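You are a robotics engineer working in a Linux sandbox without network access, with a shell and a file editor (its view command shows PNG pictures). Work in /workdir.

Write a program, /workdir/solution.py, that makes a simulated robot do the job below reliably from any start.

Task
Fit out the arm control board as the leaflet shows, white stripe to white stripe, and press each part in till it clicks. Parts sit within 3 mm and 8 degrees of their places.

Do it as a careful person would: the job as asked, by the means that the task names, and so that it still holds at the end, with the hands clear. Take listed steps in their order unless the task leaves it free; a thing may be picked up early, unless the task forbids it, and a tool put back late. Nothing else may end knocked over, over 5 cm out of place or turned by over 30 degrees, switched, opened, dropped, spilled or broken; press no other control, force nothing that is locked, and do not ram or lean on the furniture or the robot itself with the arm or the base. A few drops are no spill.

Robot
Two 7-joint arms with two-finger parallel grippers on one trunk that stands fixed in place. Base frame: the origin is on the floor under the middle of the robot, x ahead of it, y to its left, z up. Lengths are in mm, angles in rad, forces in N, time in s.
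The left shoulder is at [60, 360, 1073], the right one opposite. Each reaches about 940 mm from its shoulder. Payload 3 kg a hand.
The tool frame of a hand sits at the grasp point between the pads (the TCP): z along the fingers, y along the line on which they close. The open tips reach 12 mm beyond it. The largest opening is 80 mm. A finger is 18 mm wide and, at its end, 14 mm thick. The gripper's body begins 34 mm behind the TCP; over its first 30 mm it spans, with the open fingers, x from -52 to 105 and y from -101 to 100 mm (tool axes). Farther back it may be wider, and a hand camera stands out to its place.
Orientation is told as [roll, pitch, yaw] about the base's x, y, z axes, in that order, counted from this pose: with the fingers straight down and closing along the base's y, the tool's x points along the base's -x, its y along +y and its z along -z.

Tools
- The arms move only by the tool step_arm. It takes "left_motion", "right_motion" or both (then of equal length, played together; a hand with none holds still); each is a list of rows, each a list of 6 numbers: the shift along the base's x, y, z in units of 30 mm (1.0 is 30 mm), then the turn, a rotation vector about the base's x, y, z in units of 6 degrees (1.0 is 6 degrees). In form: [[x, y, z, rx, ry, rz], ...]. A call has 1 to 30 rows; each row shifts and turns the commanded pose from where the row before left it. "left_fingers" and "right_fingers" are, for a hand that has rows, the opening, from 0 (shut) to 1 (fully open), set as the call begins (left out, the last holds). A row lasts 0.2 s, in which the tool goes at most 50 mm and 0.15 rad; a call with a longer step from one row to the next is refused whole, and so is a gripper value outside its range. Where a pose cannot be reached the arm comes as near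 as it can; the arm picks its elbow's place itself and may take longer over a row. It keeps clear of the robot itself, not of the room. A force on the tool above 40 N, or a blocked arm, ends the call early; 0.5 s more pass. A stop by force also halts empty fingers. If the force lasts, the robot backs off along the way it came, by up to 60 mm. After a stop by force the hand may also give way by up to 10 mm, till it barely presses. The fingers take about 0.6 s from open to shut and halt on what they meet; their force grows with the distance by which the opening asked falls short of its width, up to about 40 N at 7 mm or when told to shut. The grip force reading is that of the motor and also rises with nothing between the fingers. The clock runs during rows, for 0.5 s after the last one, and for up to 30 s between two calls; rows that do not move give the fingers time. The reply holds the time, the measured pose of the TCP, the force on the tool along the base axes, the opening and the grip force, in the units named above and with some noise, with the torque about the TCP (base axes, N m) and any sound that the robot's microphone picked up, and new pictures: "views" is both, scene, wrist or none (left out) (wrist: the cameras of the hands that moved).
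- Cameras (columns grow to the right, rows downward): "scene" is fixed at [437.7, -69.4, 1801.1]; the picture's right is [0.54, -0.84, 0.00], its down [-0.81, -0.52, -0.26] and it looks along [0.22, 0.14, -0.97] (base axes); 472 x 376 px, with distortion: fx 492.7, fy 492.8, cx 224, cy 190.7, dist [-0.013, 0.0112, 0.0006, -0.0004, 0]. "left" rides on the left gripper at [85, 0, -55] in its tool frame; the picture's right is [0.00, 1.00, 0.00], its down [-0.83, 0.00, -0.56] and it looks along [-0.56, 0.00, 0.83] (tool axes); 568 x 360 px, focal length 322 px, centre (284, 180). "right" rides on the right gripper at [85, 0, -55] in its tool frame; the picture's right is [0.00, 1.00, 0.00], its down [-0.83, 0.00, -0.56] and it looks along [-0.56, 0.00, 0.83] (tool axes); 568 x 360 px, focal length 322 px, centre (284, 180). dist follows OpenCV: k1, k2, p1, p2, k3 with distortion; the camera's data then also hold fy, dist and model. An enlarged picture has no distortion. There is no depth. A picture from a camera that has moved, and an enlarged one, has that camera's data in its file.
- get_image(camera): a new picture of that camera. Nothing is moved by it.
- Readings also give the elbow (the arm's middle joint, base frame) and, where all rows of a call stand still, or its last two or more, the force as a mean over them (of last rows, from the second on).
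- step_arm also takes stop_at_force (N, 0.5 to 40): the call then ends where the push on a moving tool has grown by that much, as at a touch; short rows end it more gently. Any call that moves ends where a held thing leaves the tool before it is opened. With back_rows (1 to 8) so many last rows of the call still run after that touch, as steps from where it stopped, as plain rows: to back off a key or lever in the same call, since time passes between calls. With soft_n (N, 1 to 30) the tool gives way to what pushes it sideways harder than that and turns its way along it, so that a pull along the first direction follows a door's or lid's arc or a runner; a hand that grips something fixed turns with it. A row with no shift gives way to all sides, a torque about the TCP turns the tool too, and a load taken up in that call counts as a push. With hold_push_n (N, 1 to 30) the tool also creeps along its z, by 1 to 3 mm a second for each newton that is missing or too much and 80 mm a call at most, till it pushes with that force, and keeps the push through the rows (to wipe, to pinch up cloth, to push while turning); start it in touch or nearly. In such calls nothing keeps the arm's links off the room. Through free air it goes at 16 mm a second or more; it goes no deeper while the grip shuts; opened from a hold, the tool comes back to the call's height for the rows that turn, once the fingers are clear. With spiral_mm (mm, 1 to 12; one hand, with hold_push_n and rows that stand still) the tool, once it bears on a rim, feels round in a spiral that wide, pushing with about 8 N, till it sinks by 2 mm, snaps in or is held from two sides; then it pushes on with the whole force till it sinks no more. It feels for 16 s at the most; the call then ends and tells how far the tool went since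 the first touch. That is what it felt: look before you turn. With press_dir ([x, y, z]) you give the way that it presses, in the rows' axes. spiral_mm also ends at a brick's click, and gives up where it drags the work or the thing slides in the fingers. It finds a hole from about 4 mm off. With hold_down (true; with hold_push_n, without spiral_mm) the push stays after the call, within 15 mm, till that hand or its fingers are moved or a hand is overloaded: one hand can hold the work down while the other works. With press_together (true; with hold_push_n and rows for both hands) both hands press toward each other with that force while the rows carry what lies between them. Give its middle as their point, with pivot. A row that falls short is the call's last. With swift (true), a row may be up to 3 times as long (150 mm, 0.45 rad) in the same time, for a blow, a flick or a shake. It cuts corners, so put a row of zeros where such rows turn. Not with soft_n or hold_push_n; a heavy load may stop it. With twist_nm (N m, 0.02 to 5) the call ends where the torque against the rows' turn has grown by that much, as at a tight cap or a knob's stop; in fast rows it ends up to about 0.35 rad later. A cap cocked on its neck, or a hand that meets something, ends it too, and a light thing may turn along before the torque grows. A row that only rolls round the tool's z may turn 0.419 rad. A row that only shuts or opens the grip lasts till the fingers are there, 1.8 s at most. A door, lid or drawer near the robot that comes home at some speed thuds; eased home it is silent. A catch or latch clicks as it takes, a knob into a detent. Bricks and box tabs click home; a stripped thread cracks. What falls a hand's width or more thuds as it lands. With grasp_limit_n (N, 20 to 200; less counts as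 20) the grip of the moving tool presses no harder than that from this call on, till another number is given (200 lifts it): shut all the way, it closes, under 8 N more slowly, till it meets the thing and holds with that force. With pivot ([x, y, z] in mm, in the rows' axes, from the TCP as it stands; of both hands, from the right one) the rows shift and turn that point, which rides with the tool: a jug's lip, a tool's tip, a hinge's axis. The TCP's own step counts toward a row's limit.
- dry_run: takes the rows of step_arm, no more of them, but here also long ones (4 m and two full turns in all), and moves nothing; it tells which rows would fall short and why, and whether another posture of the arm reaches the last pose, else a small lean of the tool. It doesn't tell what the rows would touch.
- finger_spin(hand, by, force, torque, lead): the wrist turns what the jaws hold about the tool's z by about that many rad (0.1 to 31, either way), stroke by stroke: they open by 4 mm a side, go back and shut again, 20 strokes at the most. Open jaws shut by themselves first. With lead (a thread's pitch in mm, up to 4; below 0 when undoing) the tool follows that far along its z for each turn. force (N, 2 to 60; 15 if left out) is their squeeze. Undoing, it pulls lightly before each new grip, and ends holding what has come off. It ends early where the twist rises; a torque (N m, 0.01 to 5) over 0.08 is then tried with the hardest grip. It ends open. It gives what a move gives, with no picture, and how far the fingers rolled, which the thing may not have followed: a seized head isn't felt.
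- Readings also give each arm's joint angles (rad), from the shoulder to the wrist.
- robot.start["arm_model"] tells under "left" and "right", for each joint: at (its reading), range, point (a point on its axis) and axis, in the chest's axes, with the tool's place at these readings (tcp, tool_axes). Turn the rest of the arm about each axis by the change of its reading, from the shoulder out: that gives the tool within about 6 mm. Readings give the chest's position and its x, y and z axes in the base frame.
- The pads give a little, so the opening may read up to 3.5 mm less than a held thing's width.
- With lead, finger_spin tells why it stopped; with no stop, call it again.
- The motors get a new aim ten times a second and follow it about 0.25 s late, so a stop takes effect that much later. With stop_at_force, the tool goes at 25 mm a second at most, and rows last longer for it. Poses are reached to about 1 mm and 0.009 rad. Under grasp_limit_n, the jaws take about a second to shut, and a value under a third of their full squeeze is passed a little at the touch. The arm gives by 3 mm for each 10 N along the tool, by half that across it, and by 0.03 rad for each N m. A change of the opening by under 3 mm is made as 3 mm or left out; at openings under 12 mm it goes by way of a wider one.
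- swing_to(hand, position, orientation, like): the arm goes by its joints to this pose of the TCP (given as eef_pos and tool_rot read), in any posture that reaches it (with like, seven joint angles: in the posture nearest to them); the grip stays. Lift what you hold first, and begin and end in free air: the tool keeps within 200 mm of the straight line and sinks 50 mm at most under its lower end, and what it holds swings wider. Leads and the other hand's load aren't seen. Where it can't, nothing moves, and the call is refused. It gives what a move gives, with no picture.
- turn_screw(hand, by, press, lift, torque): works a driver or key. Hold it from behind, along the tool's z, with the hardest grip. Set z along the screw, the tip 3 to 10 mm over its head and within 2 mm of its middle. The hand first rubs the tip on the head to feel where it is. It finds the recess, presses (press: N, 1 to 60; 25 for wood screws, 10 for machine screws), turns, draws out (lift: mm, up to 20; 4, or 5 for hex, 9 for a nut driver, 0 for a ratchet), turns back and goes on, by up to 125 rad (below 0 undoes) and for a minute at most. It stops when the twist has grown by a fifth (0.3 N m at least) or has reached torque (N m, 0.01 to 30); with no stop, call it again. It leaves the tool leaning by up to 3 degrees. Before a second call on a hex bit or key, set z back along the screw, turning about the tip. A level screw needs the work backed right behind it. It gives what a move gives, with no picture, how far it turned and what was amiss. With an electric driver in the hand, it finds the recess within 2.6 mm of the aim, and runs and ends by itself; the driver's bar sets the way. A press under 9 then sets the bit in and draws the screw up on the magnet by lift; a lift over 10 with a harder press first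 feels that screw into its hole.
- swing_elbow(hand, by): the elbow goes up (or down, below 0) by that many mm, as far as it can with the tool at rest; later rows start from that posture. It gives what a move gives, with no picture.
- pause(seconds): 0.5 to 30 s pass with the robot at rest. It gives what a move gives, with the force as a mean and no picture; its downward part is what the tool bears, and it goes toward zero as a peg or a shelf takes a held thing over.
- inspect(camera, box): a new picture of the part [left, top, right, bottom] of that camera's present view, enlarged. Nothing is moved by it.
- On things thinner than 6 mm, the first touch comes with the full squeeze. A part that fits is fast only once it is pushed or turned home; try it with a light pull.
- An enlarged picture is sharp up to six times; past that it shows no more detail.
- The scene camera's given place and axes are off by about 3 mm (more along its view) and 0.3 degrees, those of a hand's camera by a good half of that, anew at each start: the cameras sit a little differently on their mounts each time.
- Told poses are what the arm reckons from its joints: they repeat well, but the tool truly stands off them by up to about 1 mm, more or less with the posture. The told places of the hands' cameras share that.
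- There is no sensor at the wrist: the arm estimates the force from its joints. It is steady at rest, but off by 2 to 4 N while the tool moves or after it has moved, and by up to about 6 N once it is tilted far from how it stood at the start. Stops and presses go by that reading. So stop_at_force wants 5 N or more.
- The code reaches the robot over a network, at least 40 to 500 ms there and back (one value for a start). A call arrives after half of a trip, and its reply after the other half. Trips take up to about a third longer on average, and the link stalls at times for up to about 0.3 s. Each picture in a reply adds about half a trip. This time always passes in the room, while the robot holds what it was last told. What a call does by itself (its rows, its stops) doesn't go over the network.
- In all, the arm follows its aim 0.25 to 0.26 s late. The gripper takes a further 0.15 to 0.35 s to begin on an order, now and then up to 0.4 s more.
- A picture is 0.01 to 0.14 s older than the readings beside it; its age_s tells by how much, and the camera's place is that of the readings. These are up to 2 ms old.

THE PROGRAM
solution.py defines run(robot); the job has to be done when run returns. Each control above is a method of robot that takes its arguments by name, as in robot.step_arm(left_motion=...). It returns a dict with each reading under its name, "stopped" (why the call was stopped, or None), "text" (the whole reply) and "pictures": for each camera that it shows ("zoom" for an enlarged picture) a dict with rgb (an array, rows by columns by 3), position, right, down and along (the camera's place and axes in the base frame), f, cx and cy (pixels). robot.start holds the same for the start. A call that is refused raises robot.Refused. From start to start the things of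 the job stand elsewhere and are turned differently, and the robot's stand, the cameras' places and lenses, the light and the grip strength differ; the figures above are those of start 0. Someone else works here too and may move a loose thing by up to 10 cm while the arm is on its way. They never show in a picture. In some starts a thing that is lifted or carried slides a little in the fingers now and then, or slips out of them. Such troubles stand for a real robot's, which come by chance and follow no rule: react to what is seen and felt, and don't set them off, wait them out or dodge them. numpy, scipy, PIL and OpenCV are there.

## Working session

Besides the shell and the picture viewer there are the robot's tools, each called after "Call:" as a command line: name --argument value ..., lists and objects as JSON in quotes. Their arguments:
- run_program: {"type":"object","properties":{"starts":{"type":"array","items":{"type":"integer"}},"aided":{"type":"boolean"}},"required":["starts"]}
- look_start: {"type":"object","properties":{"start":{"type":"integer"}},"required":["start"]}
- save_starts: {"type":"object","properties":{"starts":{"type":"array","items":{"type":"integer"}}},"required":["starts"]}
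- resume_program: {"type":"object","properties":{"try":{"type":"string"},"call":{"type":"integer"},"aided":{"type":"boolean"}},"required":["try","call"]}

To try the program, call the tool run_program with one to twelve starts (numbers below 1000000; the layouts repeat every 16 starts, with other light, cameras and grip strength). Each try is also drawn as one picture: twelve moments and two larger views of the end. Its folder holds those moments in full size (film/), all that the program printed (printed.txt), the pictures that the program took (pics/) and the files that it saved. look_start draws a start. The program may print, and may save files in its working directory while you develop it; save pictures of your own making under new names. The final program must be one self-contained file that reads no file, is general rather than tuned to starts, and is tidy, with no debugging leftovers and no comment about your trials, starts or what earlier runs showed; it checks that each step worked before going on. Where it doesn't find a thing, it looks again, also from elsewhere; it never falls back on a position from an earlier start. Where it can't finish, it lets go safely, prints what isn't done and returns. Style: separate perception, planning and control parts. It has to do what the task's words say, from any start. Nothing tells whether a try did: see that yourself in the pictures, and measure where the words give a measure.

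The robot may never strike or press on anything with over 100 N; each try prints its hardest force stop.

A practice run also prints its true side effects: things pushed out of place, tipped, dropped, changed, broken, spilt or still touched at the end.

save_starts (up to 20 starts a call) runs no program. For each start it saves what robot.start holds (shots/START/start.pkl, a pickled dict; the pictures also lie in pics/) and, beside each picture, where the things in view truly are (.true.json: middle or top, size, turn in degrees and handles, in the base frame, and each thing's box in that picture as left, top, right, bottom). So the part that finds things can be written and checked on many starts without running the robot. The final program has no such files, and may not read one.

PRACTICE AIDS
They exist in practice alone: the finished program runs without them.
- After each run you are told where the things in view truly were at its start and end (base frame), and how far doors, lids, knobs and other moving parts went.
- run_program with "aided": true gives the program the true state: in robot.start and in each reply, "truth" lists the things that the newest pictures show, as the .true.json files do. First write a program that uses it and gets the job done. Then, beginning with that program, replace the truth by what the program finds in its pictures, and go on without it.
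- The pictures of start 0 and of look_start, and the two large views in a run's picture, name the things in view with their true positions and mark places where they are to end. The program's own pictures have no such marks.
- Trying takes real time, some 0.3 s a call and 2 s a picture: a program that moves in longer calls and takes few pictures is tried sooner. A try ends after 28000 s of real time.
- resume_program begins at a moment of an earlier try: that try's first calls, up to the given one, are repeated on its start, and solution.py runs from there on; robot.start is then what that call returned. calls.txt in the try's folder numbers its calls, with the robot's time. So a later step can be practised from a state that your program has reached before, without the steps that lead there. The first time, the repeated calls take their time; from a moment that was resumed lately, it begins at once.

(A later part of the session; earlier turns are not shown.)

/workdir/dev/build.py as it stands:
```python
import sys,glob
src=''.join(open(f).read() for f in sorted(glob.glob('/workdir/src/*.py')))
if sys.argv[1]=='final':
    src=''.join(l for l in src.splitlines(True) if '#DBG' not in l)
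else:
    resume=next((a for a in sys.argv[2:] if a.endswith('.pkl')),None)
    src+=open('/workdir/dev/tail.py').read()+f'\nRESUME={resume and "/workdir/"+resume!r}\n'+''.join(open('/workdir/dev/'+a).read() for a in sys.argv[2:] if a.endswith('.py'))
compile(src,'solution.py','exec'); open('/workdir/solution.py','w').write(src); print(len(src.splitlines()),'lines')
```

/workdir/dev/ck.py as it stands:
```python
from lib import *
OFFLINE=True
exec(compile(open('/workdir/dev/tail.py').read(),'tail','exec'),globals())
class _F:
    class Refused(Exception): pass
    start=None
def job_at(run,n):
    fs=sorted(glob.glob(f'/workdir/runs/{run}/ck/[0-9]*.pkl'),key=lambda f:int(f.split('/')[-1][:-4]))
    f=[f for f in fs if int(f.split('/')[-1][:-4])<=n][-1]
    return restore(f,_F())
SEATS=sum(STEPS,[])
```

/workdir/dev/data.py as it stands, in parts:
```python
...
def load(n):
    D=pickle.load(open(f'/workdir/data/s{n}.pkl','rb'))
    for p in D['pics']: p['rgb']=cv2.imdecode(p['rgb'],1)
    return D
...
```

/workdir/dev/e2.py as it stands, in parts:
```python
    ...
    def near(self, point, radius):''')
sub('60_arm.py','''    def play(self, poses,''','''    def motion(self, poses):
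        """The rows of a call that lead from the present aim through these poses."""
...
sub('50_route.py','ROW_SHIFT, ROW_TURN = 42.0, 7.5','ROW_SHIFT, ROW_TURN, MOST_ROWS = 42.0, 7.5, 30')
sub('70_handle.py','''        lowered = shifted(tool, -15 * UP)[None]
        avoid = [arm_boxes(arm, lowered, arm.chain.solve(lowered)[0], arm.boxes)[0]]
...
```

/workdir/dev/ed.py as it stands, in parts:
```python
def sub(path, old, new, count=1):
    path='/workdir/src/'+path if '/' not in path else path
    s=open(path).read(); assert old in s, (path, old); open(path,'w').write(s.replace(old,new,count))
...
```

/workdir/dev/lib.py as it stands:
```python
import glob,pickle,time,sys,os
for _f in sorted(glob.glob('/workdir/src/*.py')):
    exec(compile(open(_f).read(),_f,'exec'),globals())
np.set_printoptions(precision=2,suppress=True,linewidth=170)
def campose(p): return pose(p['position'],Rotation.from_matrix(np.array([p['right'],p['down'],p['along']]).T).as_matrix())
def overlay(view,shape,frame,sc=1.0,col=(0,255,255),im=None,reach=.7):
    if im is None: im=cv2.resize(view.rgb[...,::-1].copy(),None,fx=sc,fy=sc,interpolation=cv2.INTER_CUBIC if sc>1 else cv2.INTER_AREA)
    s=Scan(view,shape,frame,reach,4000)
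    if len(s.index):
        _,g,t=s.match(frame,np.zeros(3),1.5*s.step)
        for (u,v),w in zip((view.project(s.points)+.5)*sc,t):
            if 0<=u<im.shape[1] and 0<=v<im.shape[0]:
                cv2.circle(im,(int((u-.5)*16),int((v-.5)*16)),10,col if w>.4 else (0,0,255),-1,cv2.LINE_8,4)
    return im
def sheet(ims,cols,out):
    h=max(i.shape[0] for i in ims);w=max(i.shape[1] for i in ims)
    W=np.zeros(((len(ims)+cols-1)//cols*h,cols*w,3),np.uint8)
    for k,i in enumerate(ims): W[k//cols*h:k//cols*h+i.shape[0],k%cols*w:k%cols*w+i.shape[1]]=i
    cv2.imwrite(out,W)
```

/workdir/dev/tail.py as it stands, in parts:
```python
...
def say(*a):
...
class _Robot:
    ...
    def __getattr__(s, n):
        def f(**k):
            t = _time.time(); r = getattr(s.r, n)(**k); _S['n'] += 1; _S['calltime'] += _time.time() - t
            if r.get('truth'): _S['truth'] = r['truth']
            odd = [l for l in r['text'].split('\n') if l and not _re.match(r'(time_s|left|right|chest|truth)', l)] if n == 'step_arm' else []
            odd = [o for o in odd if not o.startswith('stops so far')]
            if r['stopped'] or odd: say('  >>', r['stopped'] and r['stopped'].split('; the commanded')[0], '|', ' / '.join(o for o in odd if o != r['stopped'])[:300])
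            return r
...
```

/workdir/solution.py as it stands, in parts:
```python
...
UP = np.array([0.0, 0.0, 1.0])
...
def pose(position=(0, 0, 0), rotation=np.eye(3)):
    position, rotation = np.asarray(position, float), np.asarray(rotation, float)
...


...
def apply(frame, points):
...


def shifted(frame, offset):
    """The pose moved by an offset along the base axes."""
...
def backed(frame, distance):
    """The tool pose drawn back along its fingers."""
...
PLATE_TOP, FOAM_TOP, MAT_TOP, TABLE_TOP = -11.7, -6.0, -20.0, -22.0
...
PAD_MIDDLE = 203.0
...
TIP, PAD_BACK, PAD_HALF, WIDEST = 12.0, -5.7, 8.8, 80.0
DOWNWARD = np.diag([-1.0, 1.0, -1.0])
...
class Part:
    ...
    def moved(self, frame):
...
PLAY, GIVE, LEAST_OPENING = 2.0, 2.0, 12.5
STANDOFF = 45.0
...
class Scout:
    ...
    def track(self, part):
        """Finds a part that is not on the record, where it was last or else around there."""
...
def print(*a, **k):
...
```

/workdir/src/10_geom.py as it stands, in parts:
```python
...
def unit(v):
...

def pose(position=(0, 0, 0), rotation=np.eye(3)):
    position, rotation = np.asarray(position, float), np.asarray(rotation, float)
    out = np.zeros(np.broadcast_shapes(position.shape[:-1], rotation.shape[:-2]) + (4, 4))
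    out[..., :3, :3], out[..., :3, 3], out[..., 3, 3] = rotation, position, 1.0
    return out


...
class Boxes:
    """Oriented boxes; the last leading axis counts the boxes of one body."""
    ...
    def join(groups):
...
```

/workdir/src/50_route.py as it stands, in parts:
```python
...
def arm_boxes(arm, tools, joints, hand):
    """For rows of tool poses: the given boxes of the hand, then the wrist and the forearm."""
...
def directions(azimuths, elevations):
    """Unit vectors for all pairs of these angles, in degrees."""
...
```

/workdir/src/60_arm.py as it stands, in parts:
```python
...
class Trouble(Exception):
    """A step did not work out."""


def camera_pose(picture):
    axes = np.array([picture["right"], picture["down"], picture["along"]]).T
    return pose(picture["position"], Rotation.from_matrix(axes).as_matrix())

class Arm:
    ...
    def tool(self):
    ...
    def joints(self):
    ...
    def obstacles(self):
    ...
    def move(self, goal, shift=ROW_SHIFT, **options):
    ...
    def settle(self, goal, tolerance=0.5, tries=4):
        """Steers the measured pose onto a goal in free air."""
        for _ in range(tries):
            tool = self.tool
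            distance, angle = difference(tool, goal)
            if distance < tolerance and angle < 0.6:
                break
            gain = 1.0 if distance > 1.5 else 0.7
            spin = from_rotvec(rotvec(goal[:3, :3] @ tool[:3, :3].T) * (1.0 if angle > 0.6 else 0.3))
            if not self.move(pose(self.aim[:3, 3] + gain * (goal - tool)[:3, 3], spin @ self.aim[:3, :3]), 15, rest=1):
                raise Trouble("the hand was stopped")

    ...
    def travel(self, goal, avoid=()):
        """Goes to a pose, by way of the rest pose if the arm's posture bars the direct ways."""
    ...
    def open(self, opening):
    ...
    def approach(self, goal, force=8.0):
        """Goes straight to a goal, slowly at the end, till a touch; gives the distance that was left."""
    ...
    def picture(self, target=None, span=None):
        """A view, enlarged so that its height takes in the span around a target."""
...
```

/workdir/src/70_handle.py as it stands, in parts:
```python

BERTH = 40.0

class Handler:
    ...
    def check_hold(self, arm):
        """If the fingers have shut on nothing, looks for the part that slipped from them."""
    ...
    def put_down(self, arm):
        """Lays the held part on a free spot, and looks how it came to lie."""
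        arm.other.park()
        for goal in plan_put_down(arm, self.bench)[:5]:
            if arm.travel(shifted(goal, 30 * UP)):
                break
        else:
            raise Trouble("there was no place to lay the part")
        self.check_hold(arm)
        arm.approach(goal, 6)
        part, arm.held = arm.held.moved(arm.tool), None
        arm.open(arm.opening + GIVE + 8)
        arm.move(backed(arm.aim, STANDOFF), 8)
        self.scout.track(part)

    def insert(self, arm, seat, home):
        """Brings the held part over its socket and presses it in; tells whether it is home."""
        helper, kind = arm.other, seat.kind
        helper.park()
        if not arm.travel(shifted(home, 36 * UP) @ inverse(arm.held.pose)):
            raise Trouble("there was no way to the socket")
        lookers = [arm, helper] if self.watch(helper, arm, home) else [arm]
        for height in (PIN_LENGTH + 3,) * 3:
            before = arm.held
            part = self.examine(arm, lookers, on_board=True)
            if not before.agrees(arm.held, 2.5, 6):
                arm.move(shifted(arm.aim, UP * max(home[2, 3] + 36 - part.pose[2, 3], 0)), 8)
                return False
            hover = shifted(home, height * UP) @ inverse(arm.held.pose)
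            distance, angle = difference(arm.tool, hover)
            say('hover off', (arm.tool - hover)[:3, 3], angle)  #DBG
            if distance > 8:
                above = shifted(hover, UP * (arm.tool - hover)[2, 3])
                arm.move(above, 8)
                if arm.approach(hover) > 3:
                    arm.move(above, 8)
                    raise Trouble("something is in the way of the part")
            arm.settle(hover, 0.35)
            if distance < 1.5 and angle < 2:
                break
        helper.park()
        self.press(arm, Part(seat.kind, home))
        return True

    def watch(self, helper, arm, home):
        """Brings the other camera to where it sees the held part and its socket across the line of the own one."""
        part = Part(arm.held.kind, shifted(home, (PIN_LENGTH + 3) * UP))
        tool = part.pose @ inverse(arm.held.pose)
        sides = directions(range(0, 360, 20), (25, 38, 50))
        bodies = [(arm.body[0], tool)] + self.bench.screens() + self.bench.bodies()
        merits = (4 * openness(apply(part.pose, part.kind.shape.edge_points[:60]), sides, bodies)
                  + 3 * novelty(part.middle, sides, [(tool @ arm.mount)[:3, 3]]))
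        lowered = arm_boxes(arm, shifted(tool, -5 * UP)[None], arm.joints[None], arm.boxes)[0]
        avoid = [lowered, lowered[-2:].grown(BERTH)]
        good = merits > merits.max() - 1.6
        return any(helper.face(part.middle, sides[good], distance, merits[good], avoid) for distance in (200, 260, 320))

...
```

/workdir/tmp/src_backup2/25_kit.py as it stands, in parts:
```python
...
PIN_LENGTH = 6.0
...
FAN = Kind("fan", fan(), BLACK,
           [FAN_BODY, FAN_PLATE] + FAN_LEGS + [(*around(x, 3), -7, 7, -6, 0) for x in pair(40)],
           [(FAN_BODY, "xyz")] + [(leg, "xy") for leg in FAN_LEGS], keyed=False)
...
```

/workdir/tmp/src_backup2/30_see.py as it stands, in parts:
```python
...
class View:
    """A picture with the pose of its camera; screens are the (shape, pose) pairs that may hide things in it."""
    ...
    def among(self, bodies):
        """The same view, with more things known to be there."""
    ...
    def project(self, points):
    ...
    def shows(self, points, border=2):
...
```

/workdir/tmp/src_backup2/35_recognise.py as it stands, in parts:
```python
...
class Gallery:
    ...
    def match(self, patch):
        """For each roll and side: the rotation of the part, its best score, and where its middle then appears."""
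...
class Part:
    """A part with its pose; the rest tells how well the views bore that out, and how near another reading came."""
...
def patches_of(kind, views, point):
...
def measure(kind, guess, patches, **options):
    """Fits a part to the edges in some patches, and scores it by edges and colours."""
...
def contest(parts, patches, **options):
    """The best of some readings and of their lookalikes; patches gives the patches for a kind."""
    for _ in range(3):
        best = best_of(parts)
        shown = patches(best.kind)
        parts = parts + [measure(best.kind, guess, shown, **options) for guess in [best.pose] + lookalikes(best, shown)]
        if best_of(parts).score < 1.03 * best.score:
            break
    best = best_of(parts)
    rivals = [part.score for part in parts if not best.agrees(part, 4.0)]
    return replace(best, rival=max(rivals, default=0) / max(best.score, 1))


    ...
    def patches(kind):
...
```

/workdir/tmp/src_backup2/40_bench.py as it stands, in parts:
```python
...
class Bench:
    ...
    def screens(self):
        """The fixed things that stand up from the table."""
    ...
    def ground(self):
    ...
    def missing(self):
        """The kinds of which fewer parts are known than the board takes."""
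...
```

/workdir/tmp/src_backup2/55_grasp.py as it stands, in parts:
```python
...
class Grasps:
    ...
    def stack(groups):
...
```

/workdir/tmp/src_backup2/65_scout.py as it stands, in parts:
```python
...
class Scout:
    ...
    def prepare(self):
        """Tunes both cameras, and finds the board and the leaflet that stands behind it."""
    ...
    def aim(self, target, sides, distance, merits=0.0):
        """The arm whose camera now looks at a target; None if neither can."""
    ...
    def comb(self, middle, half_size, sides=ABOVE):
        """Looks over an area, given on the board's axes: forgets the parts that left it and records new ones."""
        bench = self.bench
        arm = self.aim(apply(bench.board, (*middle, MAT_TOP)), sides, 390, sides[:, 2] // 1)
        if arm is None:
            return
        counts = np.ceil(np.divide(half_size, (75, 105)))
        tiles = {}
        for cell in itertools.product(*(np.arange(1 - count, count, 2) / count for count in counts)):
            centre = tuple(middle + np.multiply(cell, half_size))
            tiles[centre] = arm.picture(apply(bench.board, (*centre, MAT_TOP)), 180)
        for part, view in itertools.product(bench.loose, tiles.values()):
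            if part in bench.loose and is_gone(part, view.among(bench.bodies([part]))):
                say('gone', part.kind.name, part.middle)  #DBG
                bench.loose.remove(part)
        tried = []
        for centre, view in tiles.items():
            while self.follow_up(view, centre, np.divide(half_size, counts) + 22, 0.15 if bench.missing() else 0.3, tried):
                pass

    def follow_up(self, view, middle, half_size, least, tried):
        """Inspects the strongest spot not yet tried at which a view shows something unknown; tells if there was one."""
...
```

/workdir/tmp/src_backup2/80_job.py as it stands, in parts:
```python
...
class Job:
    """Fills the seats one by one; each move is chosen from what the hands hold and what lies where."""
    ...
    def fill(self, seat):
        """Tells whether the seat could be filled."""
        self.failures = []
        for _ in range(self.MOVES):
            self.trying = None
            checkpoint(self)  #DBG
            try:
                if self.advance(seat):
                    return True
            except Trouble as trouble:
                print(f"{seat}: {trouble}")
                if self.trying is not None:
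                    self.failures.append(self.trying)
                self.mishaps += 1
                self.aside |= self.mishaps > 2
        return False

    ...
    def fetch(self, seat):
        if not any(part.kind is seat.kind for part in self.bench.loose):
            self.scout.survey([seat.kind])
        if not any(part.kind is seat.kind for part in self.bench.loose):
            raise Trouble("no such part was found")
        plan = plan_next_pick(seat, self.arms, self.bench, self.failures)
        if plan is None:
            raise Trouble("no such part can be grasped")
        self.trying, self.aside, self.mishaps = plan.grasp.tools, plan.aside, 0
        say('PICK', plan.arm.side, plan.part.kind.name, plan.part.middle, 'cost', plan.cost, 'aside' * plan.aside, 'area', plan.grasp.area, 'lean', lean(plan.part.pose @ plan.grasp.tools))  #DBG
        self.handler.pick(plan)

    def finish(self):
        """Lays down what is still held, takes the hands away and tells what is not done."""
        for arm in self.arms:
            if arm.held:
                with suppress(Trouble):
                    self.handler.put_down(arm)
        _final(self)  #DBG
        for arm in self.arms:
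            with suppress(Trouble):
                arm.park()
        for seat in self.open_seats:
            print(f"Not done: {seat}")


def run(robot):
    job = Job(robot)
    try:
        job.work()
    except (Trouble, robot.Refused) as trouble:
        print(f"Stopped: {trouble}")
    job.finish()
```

```bash
cd /workdir/dev; python - <<'E'
from ed import *
sub('70_handle.py','BERTH = 40.0','BERTH = 45.0')
sub('60_arm.py','''    """A step did not work out."""
''','''    """A step did not work out."""


class DeadEnd(Trouble):
    """A step that it is no use to try again as things lie."""
''')
sub('70_handle.py','''        self.check_hold(arm)
        arm.approach(goal, 6)
        part, arm.held = arm.held.moved(arm.tool), None
        arm.open(arm.opening + GIVE + 8)
        arm.move(backed(arm.aim, STANDOFF), 8)
        self.scout.track(part)
''','''        self.check_hold(arm)
        self.scout.track(self.release(arm, goal))

    def release(self, arm, goal):
        """Lowers the held part toward a goal till it touches, and lets go of it; gives it as it was then."""
        arm.approach(goal, 6)
        part, arm.held = arm.held.moved(arm.tool), None
        arm.open(arm.opening + GIVE + 8)
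        arm.move(backed(arm.aim, STANDOFF), 8)
        return part

    def let_go(self, arm):
        """Frees a hand: on a chosen spot, or else on the middle of the foam pad on its own side."""
        with suppress(Trouble):
            self.put_down(arm)
        spot = pose(apply(self.bench.board, (0, arm.sign * PAD_MIDDLE, FOAM_TOP + TIP)), DOWNWARD)
        if arm.held and arm.travel(shifted(spot, 100 * UP)):
            self.release(arm, spot)
''')
sub('80_job.py','''                print(f"{seat}: {trouble}")
''','''                print(f"{seat}: {trouble}")
                if isinstance(trouble, DeadEnd):
                    break
''')
sub('80_job.py','raise Trouble("no such part was found")','raise DeadEnd("no such part was found")')
sub('80_job.py','raise Trouble("no such part can be grasped")','raise DeadEnd("no such part can be grasped")')
sub('80_job.py','self.handler.put_down(arm)\n        _final','self.handler.let_go(arm)\n        _final')
sub('80_job.py','''        print(f"Stopped: {trouble}")
    job.finish()''','''        print(f"Stopped: {trouble}")
    finally:
        job.finish()''')
E
cd ..; python -m pyflakes --version 2>/dev/null; python dev/build.py final; python - <<'E'
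import ast,re,collections
s=open('/workdir/solution.py').read(); t=ast.parse(s)
words=collections.Counter(re.findall(r'[A-Za-z_]\w*',s))
names=set()
for n in ast.walk(t):
    if isinstance(n,(ast.FunctionDef,ast.ClassDef)): names.add(n.name)
    if isinstance(n,ast.Name) and isinstance(n.ctx,ast.Store): names.add(n.id)
    if isinstance(n,ast.Attribute) and isinstance(n.ctx,ast.Store): names.add(n.attr)
    if isinstance(n,ast.alias): names.add(n.asname or n.name)
    if isinstance(n,ast.arg): names.add(n.arg)
print('once:',[n for n in names if words[n]<2])
for f in ast.walk(t):
    if isinstance(f,ast.FunctionDef):
        st={n.id for n in ast.walk(f) if isinstance(n,ast.Name) and isinstance(n.ctx,ast.Store)}|{a.arg for a in f.args.args}
        ld={n.id for n in ast.walk(f) if isinstance(n,ast.Name) and isinstance(n.ctx,ast.Load)}
        u=st-ld-{'_','self'}
        if u: print(f.name,u)
print([ (i+1,len(l)) for i,l in enumerate(s.splitlines()) if len(l)>120])
E
ls runs/020_start25/dbg | tail -3; ls runs/020_start25/pics | head -30 | tr '\n' ' '
```

```text
2373 lines
once: ['__str__', '__len__', 'run']
insert {'kind'}
[(458, 121), (980, 121), (1028, 121), (1188, 122), (1263, 121), (1790, 123), (1896, 128), (1915, 122), (2012, 123), (2031, 123), (2260, 124)]
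0987_seated.jpg
final.jpg
final.pkl
000_left.json 000_left.png 000_right.json 000_right.png 000_scene.json 000_scene.png 004_right.json 004_right.png 005_zoom.json 005_zoom.png 006_zoom.json 006_zoom.png 008_right.json 008_right.png 011_right.json 011_right.png 015_left.json 015_left.png 016_zoom.json 016_zoom.png 017_zoom.json 017_zoom.png 019_left.json 019_left.png 022_left.json 022_left.png 024_left.json 024_left.png 027_zoom.json 027_zoom.png 
```

```bash
cd /workdir; ls runs | head -30 | tr '\n' ' '; ls tmp | grep -i leaf; ls runs/00[1-3]*/pics | head -60 | grep png | tr '\n' ' '
```

```text
016_start0 017_start0 017_start3 018_start17 018_start18 018_start20 018_start21 018_start22 018_start23 018_start24 018_start30 019_start20 020_start25 020_start26 020_start27 020_start28 020_start29 020_start31 020_start34 020_start36 020_start39 020_start40 021_start26 022_start0 022_start1 022_start2 022_start3 022_start4 022_start5 ls: cannot access 'runs/00[1-3]*/pics': No such file or directory
```

View /workdir/runs/020_start25/dbg/final.jpg

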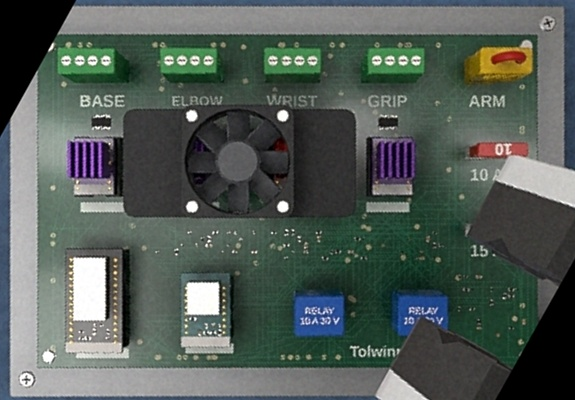

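```bash
cd /workdir; cat > dev/x4.py <<'E'
def _run(robot):
    job = Job(robot); job.scout.prepare(); b = job.bench
    arm = job.scout.aim(apply(b.leaflet, (0, 0, 150)), directions((180, 165, 195), (30, 40)), 380)
    y, z = np.meshgrid(np.arange(215, -215, -.4), np.arange(305, -5, -.4))
    out = np.zeros(y.shape + (3,), np.uint8); pts = apply(b.leaflet, np.stack([0 * y, y, z], -1))
    for cy in (-140, 0, 140):
        for cz in (75, 225):
            v = arm.picture(apply(b.leaflet, (0, cy, cz)), 260)
            im = cv2.remap(v.rgb[..., ::-1], v.project(pts).astype(np.float32), None, cv2.INTER_CUBIC)
            m = (np.abs(y - cy) < 76) & (np.abs(z - cz) < 81) & v.shows(pts); out[m] = im[m]
    cv2.imwrite('leaflet.jpg', out)
E
python dev/build.py dev x4.py
```

```text
2515 lines
```

Call:
run_program --starts '[3,10]' --aided true

```text
start 3: the program ran to its end; ended at 37 s after 37 calls; force stops 0; side effects: none; picture: runs/023_start3/film.png
truly, at the start (base frame, mm): stepper driver middle [377.0, -58.0, 750.0], turned 107.0 degrees; motor plug middle [596.0, 164.0, 751.0], turned 0.0 degrees; stepper driver middle [442.0, -26.0, 753.0], turned -170.0 degrees; motor plug middle [460.0, 68.0, 755.0], turned -180.0 degrees; stepper driver middle [327.0, 145.0, 750.0], turned 173.0 degrees; motor plug middle [651.0, 326.0, 747.0], turned -55.0 degrees; stepper driver middle [604.0, 316.0, 750.0], turned -103.0 degrees; motor plug middle [397.0, 311.0, 747.0], turned 33.0 degrees; arming plug middle [348.0, -187.0, 747.0], turned -25.0 degrees; blade fuse middle [524.0, -85.0, 752.0], turned 152.0 degrees; blade fuse middle [422.0, 19.0, 744.0], turned -51.0 degrees; plug-in relay middle [574.0, -96.0, 754.0], turned 148.0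 degrees; plug-in relay middle [397.0, 108.0, 750.0], turned -52.0 degrees; processor module middle [590.0, -267.0, 750.0], turned -170.0 degrees; network module middle [477.0, -264.0, 750.0], turned -118.0 degrees; cooling fan middle [467.0, 138.0, 766.0], turned -118.0 degrees
truly, at the end (base frame, mm): stepper driver middle [377.0, -58.0, 750.0], turned 107.0 degrees; motor plug middle [596.0, 164.0, 751.0], turned 0.0 degrees; stepper driver middle [442.0, -26.0, 753.0], turned -170.0 degrees; motor plug middle [460.0, 68.0, 755.0], turned -180.0 degrees; stepper driver middle [327.0, 145.0, 750.0], turned 173.0 degrees; motor plug middle [397.0, 311.0, 747.0], turned 33.0 degrees; arming plug middle [348.0, -187.0, 747.0], turned -25.0 degrees; blade fuse middle [524.0, -85.0, 752.0], turned 152.0 degrees; blade fuse middle [422.0, 19.0, 744.0], turned -51.0 degrees; plug-in relay middle [574.0, -96.0, 754.0], turned 148.0 degrees; plug-in relay middle [397.0, 108.0, 750.0], turned -52.0 degrees; processor module middle [590.0, -267.0, 750.0], turned -170.0 degrees; network module middle [477.0, -264.0, 750.0], turned -118.0 degrees; cooling fan middle [467.0, 138.0, 766.0], turned -118.0 degrees; lower carrier middle [556.0, -645.0, 801.0], turned -90.0 degrees; blue roller middle [440.0, -554.0, 759.0], turned 0.0 degrees

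start 10: the program ran to its end; ended at 33 s after 37 calls; force stops 0; side effects: none; picture: runs/023_start10/film.png
truly, at the start (base frame, mm): stepper driver middle [623.0, 364.0, 750.0], turned -154.0 degrees; motor plug middle [360.0, 236.0, 747.0], turned 130.0 degrees; stepper driver middle [445.0, 131.0, 753.0], turned -168.0 degrees; motor plug middle [451.0, 385.0, 747.0], turned 154.0 degrees; stepper driver middle [658.0, 160.0, 750.0], turned 33.0 degrees; stepper driver middle [314.0, 278.0, 750.0], turned -141.0 degrees; motor plug middle [568.0, 382.0, 747.0], turned 50.0 degrees; arming plug middle [521.0, -41.0, 754.0], turned 140.0 degrees; blade fuse middle [417.0, -22.0, 744.0], turned 176.0 degrees; blade fuse middle [662.0, 36.0, 744.0], turned 159.0 degrees; plug-in relay middle [425.0, 24.0, 750.0], turned -51.0 degrees; plug-in relay middle [650.0, 90.0, 750.0], turned 81.0 degrees; processor module middle [324.0, -102.0, 750.0], turned -49.0 degrees; network module middle [322.0, 61.0, 750.0], turned 14.0 degrees; cooling fan middle [377.0, 148.0, 763.0], turned 11.0 degrees; ball caster middle [488.0, 548.0, 760.0], turned -90.0 degrees
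truly, at the end (base frame, mm): stepper driver middle [623.0, 364.0, 750.0], turned -154.0 degrees; stepper driver middle [445.0, 131.0, 753.0], turned -168.0 degrees; motor plug middle [451.0, 385.0, 747.0], turned 154.0 degrees; motor plug middle [568.0, 382.0, 747.0], turned 50.0 degrees; blade fuse middle [662.0, 36.0, 744.0], turned 159.0 degrees; plug-in relay middle [650.0, 90.0, 750.0], turned 81.0 degrees; processor module middle [324.0, -102.0, 750.0], turned -49.0 degrees; cooling fan middle [377.0, 148.0, 763.0], turned 11.0 degrees; lower carrier middle [556.0, -595.0, 801.0], turned -90.0 degrees; orange roller middle [440.0, -686.0, 759.0], turned 0.0 degrees; orange roller middle [440.0, -642.0, 759.0], turned 0.0 degrees; wheel cover middle [589.0, -780.0, 750.0], turned -105.0 degrees; blue roller middle [440.0, -548.0, 759.0], turned 0.0 degrees; hub nut middle [362.0, -595.0, 747.0], turned -90.0 degrees; blue roller middle [440.0, -504.0, 759.0], turned 0.0 degrees; leaflet middle [833.0, 72.0, 873.0], turned -93.0 degrees
```

View /workdir/runs/023_start3/leaflet.jpg

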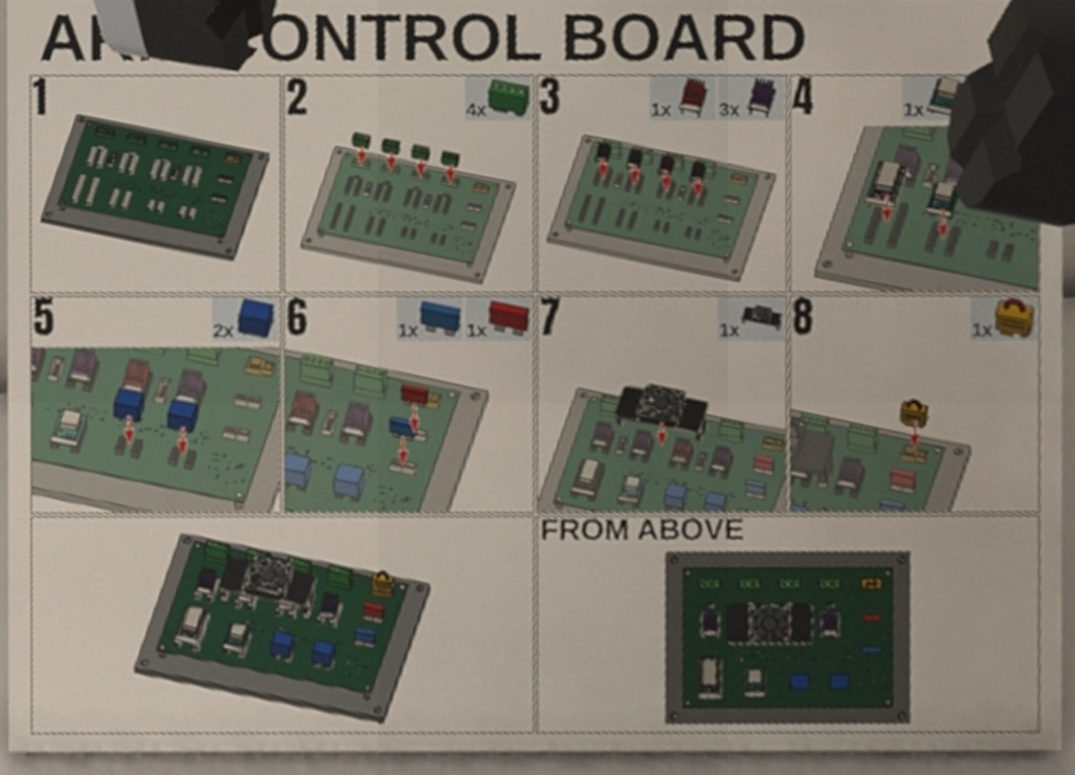

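View /workdir/runs/023_start10/leaflet.jpg

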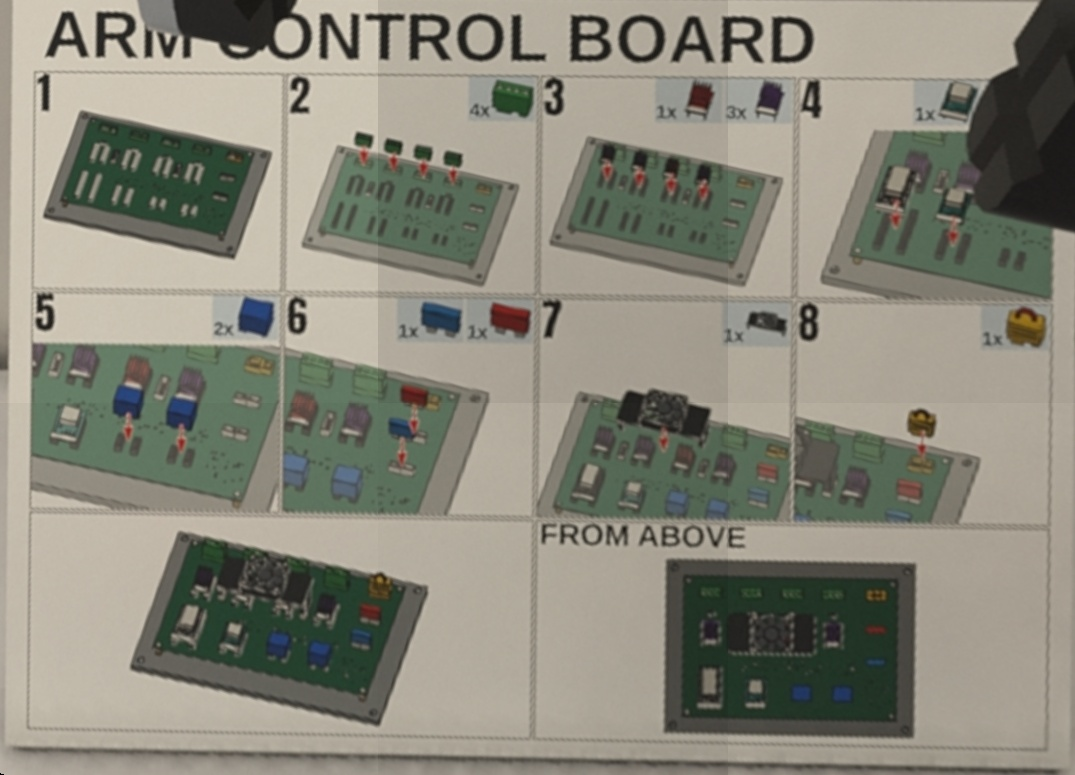

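```bash
cd /workdir/dev; cat > t15.py <<'E'
from ck import *
import json
ims=[]
for run in sorted(glob.glob('/workdir/runs/0[12]*_start*')):
    name=run.split('/')[-1]
    if not glob.glob(run+'/ck/[0-9]*.pkl') or name[:3] not in ('016','017','018','020'): continue
    job=job_at(name,int(sorted(int(f.split('/')[-1][:-4]) for f in glob.glob(run+'/ck/[0-9]*.pkl'))[0]))
    L=job.bench.leaflet
    if L is None: continue
    best=None
    for f in sorted(glob.glob(run+'/pics/0[0-4]*_[lr]*.json')):
        d=json.load(open(f))
        if 'along' not in d: continue
        s=np.array(d['along'])@unit(apply(L,(0,0,150))-d['position'])+np.array(d['along'])@L[:3,0]
        if best is None or s>best[0]: best=s,f,d
    _,f,d=best
    d['rgb']=cv2.imread(f[:-5]+'.png'); d.setdefault('f',d.get('focal_px',d.get('fx'))) 
    if 'cx' not in d: print(d.keys())
    v=View(d,campose(d),np.ones(3))
    y,z=np.meshgrid(np.arange(205,-110,-.6),np.arange(185,90,-.6))
    im=cv2.remap(v.rgb,v.project(apply(L,np.stack([0*y,y,z],-1))).astype(np.float32),None,cv2.INTER_CUBIC)
    hsv=cv2.cvtColor(im,cv2.COLOR_BGR2HSV).astype(float); hsv[...,1]*=1.8; hsv[...,2]*=200/np.percentile(hsv[...,2],90)
    im=cv2.cvtColor(hsv.clip(0,255).astype(np.uint8),cv2.COLOR_HSV2BGR)
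    cv2.putText(im,str(int(name.split('start')[1])%16),(2,30),0,.8,(0,0,255),2); ims.append((int(name.split('start')[1])%16,im))
ims=[im for _,im in sorted(dict(ims).items())]
sheet(ims,3,'/workdir/tmp/leaf.jpg')
E
OPENBLAS_NUM_THREADS=1 python t15.py 2>&1 | grep -v restored | tail
```

```text
(no output)
```

View /workdir/tmp/leaf.jpg

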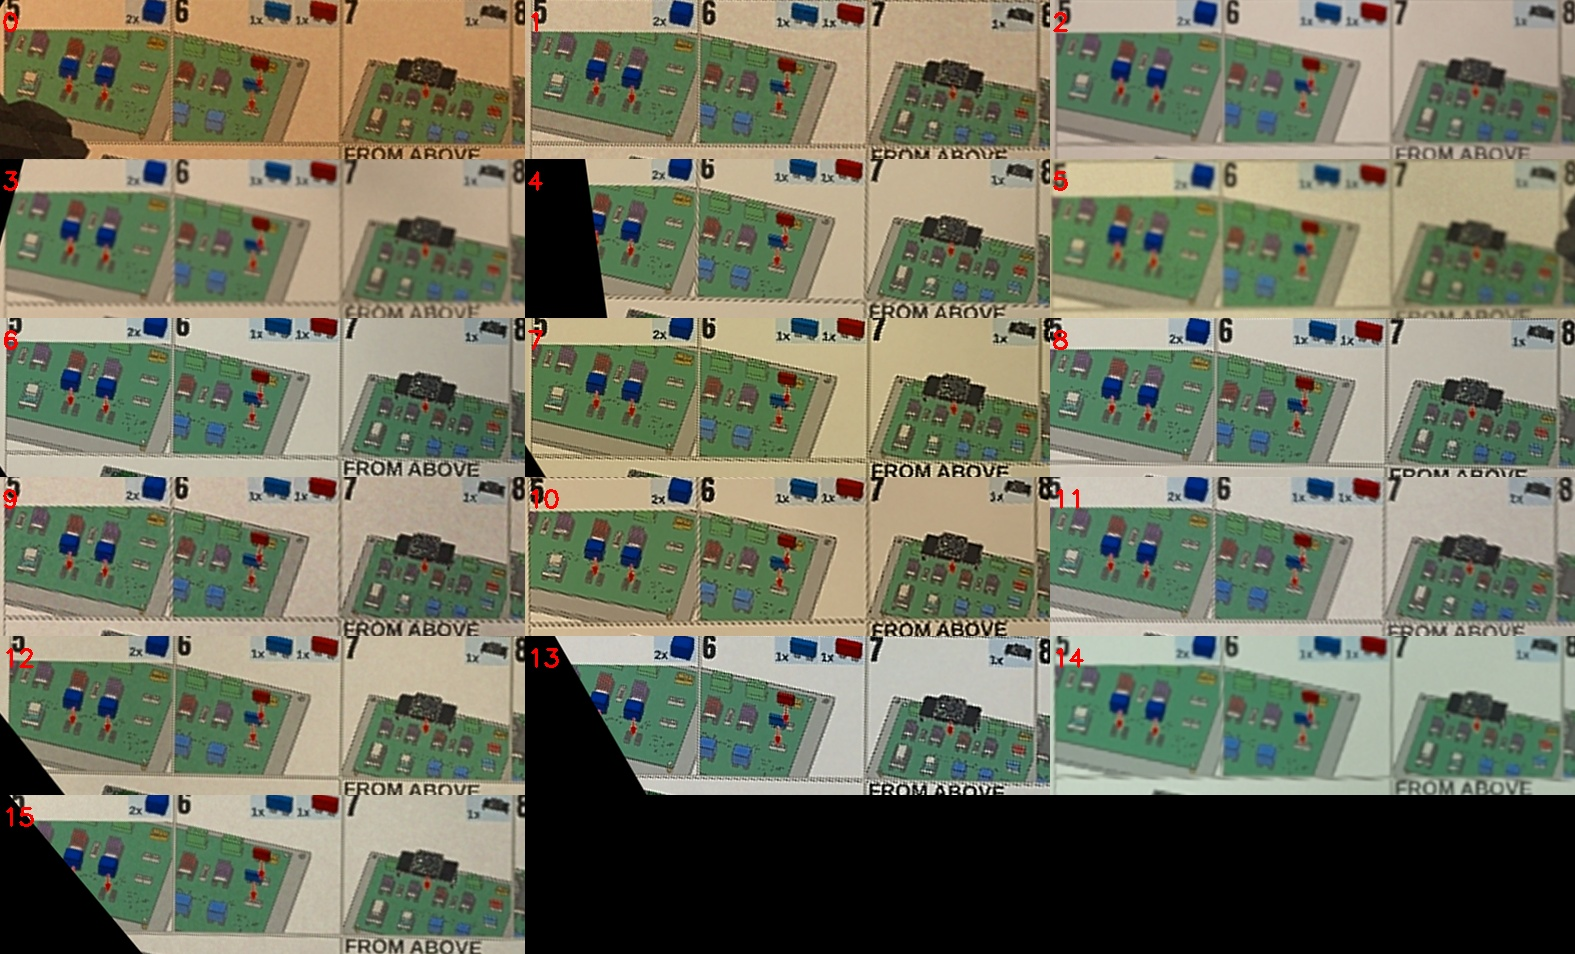

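```bash
cd /workdir; grep -n -E '^.{121,}$' src/*.py | grep -v '#DBG'
```

```text
src/25_kit.py:165:# The leaflet's frame lies in the middle of its lower edge, z up its slope.  Its dark drawings are (y, z, width, height).
src/35_recognise.py:197:    return Part(kind, fitted.pose, score, fitted.support, alike / max(area, 1), views=[view.among([]) for view in views])
src/35_recognise.py:245:    parts = [measure(kind, guess, patches(kind), reaches=(8, 3.5, 1.5, 0.8) if kind is FAN else (3, 1.5, 0.8), **options)
src/50_route.py:16:    return Boxes(((start + end) / 2)[:, None], np.stack([along, side, np.cross(along, side)], -1)[:, None], half[:, None])
src/50_route.py:91:    return np.column_stack([np.cos(azimuth) * np.cos(elevation), np.sin(azimuth) * np.cos(elevation), np.sin(elevation)])
src/60_arm.py:66:        return Boxes.join([self.bench.obstacles(), arm_boxes(other, other.tool[None], other.joints[None], other.boxes)[0]])
src/60_arm.py:176:        goal_aim = pose(goal[:3, 3] + self.aim[:3, 3] - self.tool[:3, 3], goal[:3, :3] @ self.tool[:3, :3].T @ self.aim[:3, :3])
src/60_arm.py:195:        return View(picture, camera, self.gains, [self.body, self.other.body] + self.bench.screens(), self.bench.ground())
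src/65_scout.py:90:        self.bench.loose = [other for other in self.bench.loose if np.linalg.norm(other.middle - part.middle) > 7] + [part]
src/65_scout.py:110:            while self.follow_up(view, centre, np.divide(half_size, counts) + 22, 0.15 if bench.missing() else 0.3, tried):
src/70_handle.py:210:        seen = measure(part.kind, part.pose, patches_of(part.kind, views, part.middle), doubt=(1, 1, 1, 2, 2, 2), slack=0.2)
```

```bash
cd /workdir/dev; python - <<'E'
from ed import *
sub('25_kit.py',"z up its slope.  Its dark drawings are (y, z, width, height).","z up its slope.\n# Its dark drawings are given as (y, z, width, height).")
sub('35_recognise.py',"    return Part(kind, fitted.pose, score, fitted.support, alike / max(area, 1), views=[view.among([]) for view in views])",
 "    kept = [view.among([]) for view in views]\n    return Part(kind, fitted.pose, score, fitted.support, alike / max(area, 1), views=kept)")
sub('35_recognise.py',"    parts = [measure(kind, guess, patches(kind), reaches=(8, 3.5, 1.5, 0.8) if kind is FAN else (3, 1.5, 0.8), **options)",
 "    parts = [measure(kind, guess, patches(kind), reaches=(*((8, 3.5) if kind is FAN else (3,)), 1.5, 0.8), **options)")
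sub('50_route.py',"    return Boxes(((start + end) / 2)[:, None], np.stack([along, side, np.cross(along, side)], -1)[:, None], half[:, None])",
 "    return Boxes((start + end) / 2, np.stack([along, side, np.cross(along, side)], -1), half)[:, None]")
sub('50_route.py',"    return np.column_stack([np.cos(azimuth) * np.cos(elevation), np.sin(azimuth) * np.cos(elevation), np.sin(elevation)])",
 "    level = np.cos(elevation)\n    return np.column_stack([level * np.cos(azimuth), level * np.sin(azimuth), np.sin(elevation)])")
sub('60_arm.py',"        return Boxes.join([self.bench.obstacles(), arm_boxes(other, other.tool[None], other.joints[None], other.boxes)[0]])",
 "        other_arm = arm_boxes(other, other.tool[None], other.joints[None], other.boxes)[0]\n        return Boxes.join([self.bench.obstacles(), other_arm])")
sub('60_arm.py',"        goal_aim = pose(goal[:3, 3] + self.aim[:3, 3] - self.tool[:3, 3], goal[:3, :3] @ self.tool[:3, :3].T @ self.aim[:3, :3])",
 "        tool = self.tool\n        goal_aim = pose((goal + self.aim - tool)[:3, 3], goal[:3, :3] @ tool[:3, :3].T @ self.aim[:3, :3])")
sub('60_arm.py',"        return View(picture, camera, self.gains, [self.body, self.other.body] + self.bench.screens(), self.bench.ground())",
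 "        screens = [self.body, self.other.body] + self.bench.screens()\n        return View(picture, camera, self.gains, screens, self.bench.ground())")
sub('65_scout.py',"        self.bench.loose = [other for other in self.bench.loose if np.linalg.norm(other.middle - part.middle) > 7] + [part]",
 "        others = [other for other in self.bench.loose if np.linalg.norm(other.middle - part.middle) > 7]\n        self.bench.loose = others + [part]")
sub('65_scout.py',"        tried = []\n        for centre, view in tiles.items():\n            while self.follow_up(view, centre, np.divide(half_size, counts) + 22, 0.15 if bench.missing() else 0.3, tried):",
 "        tried, half_tile = [], np.divide(half_size, counts) + 22\n        for centre, view in tiles.items():\n            while self.follow_up(view, centre, half_tile, 0.15 if bench.missing() else 0.3, tried):")
sub('70_handle.py',"        seen = measure(part.kind, part.pose, patches_of(part.kind, views, part.middle), doubt=(1, 1, 1, 2, 2, 2), slack=0.2)",
 "        patches = patches_of(part.kind, views, part.middle)\n        seen = measure(part.kind, part.pose, patches, doubt=(1, 1, 1, 2, 2, 2), slack=0.2)")
sub('70_handle.py',"helper, kind = arm.other, seat.kind","helper = arm.other")
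sub('70_handle.py',"""        for height in (PIN_LENGTH + 3,) * 3:
""","""        for _ in range(3):
""")
sub('70_handle.py',"hover = shifted(home, height * UP)","hover = shifted(home, HOVER * UP)")
sub('70_handle.py',"shifted(home, (PIN_LENGTH + 3) * UP)","shifted(home, HOVER * UP)")
sub('70_handle.py',"shifted(home, 36 * UP)","shifted(home, CLEAR * UP)")
sub('70_handle.py',"home[2, 3] + 36 -","home[2, 3] + CLEAR -")
sub('70_handle.py',"BERTH = 45.0\n","""# Heights of a part over its seat: with its pins just above the socket, and clear of its neighbours.
HOVER, CLEAR = PIN_LENGTH + 3, 36.0
# What one arm keeps from the wrist and forearm of the other, beyond the usual margin.
BERTH = 45.0
""")
sub('/workdir/dev/tail.py',"            if r['stopped'] or odd:","            if n == 'dry_run' and 'short' in r['text']: say('  dry', r['text'][:5], r['text'].split('(', 1)[-1][:110])\n            if r['stopped'] or odd:")
sub('/workdir/dev/tail.py',"if l and not _re.match(r'(time_s|left|right|chest|truth)', l)]","if l and ('out of reach' in l or not _re.match(r'(time_s|left|right|chest|truth)', l))]")
E
cd ..; python dev/build.py dev
```

```text
2516 lines
```

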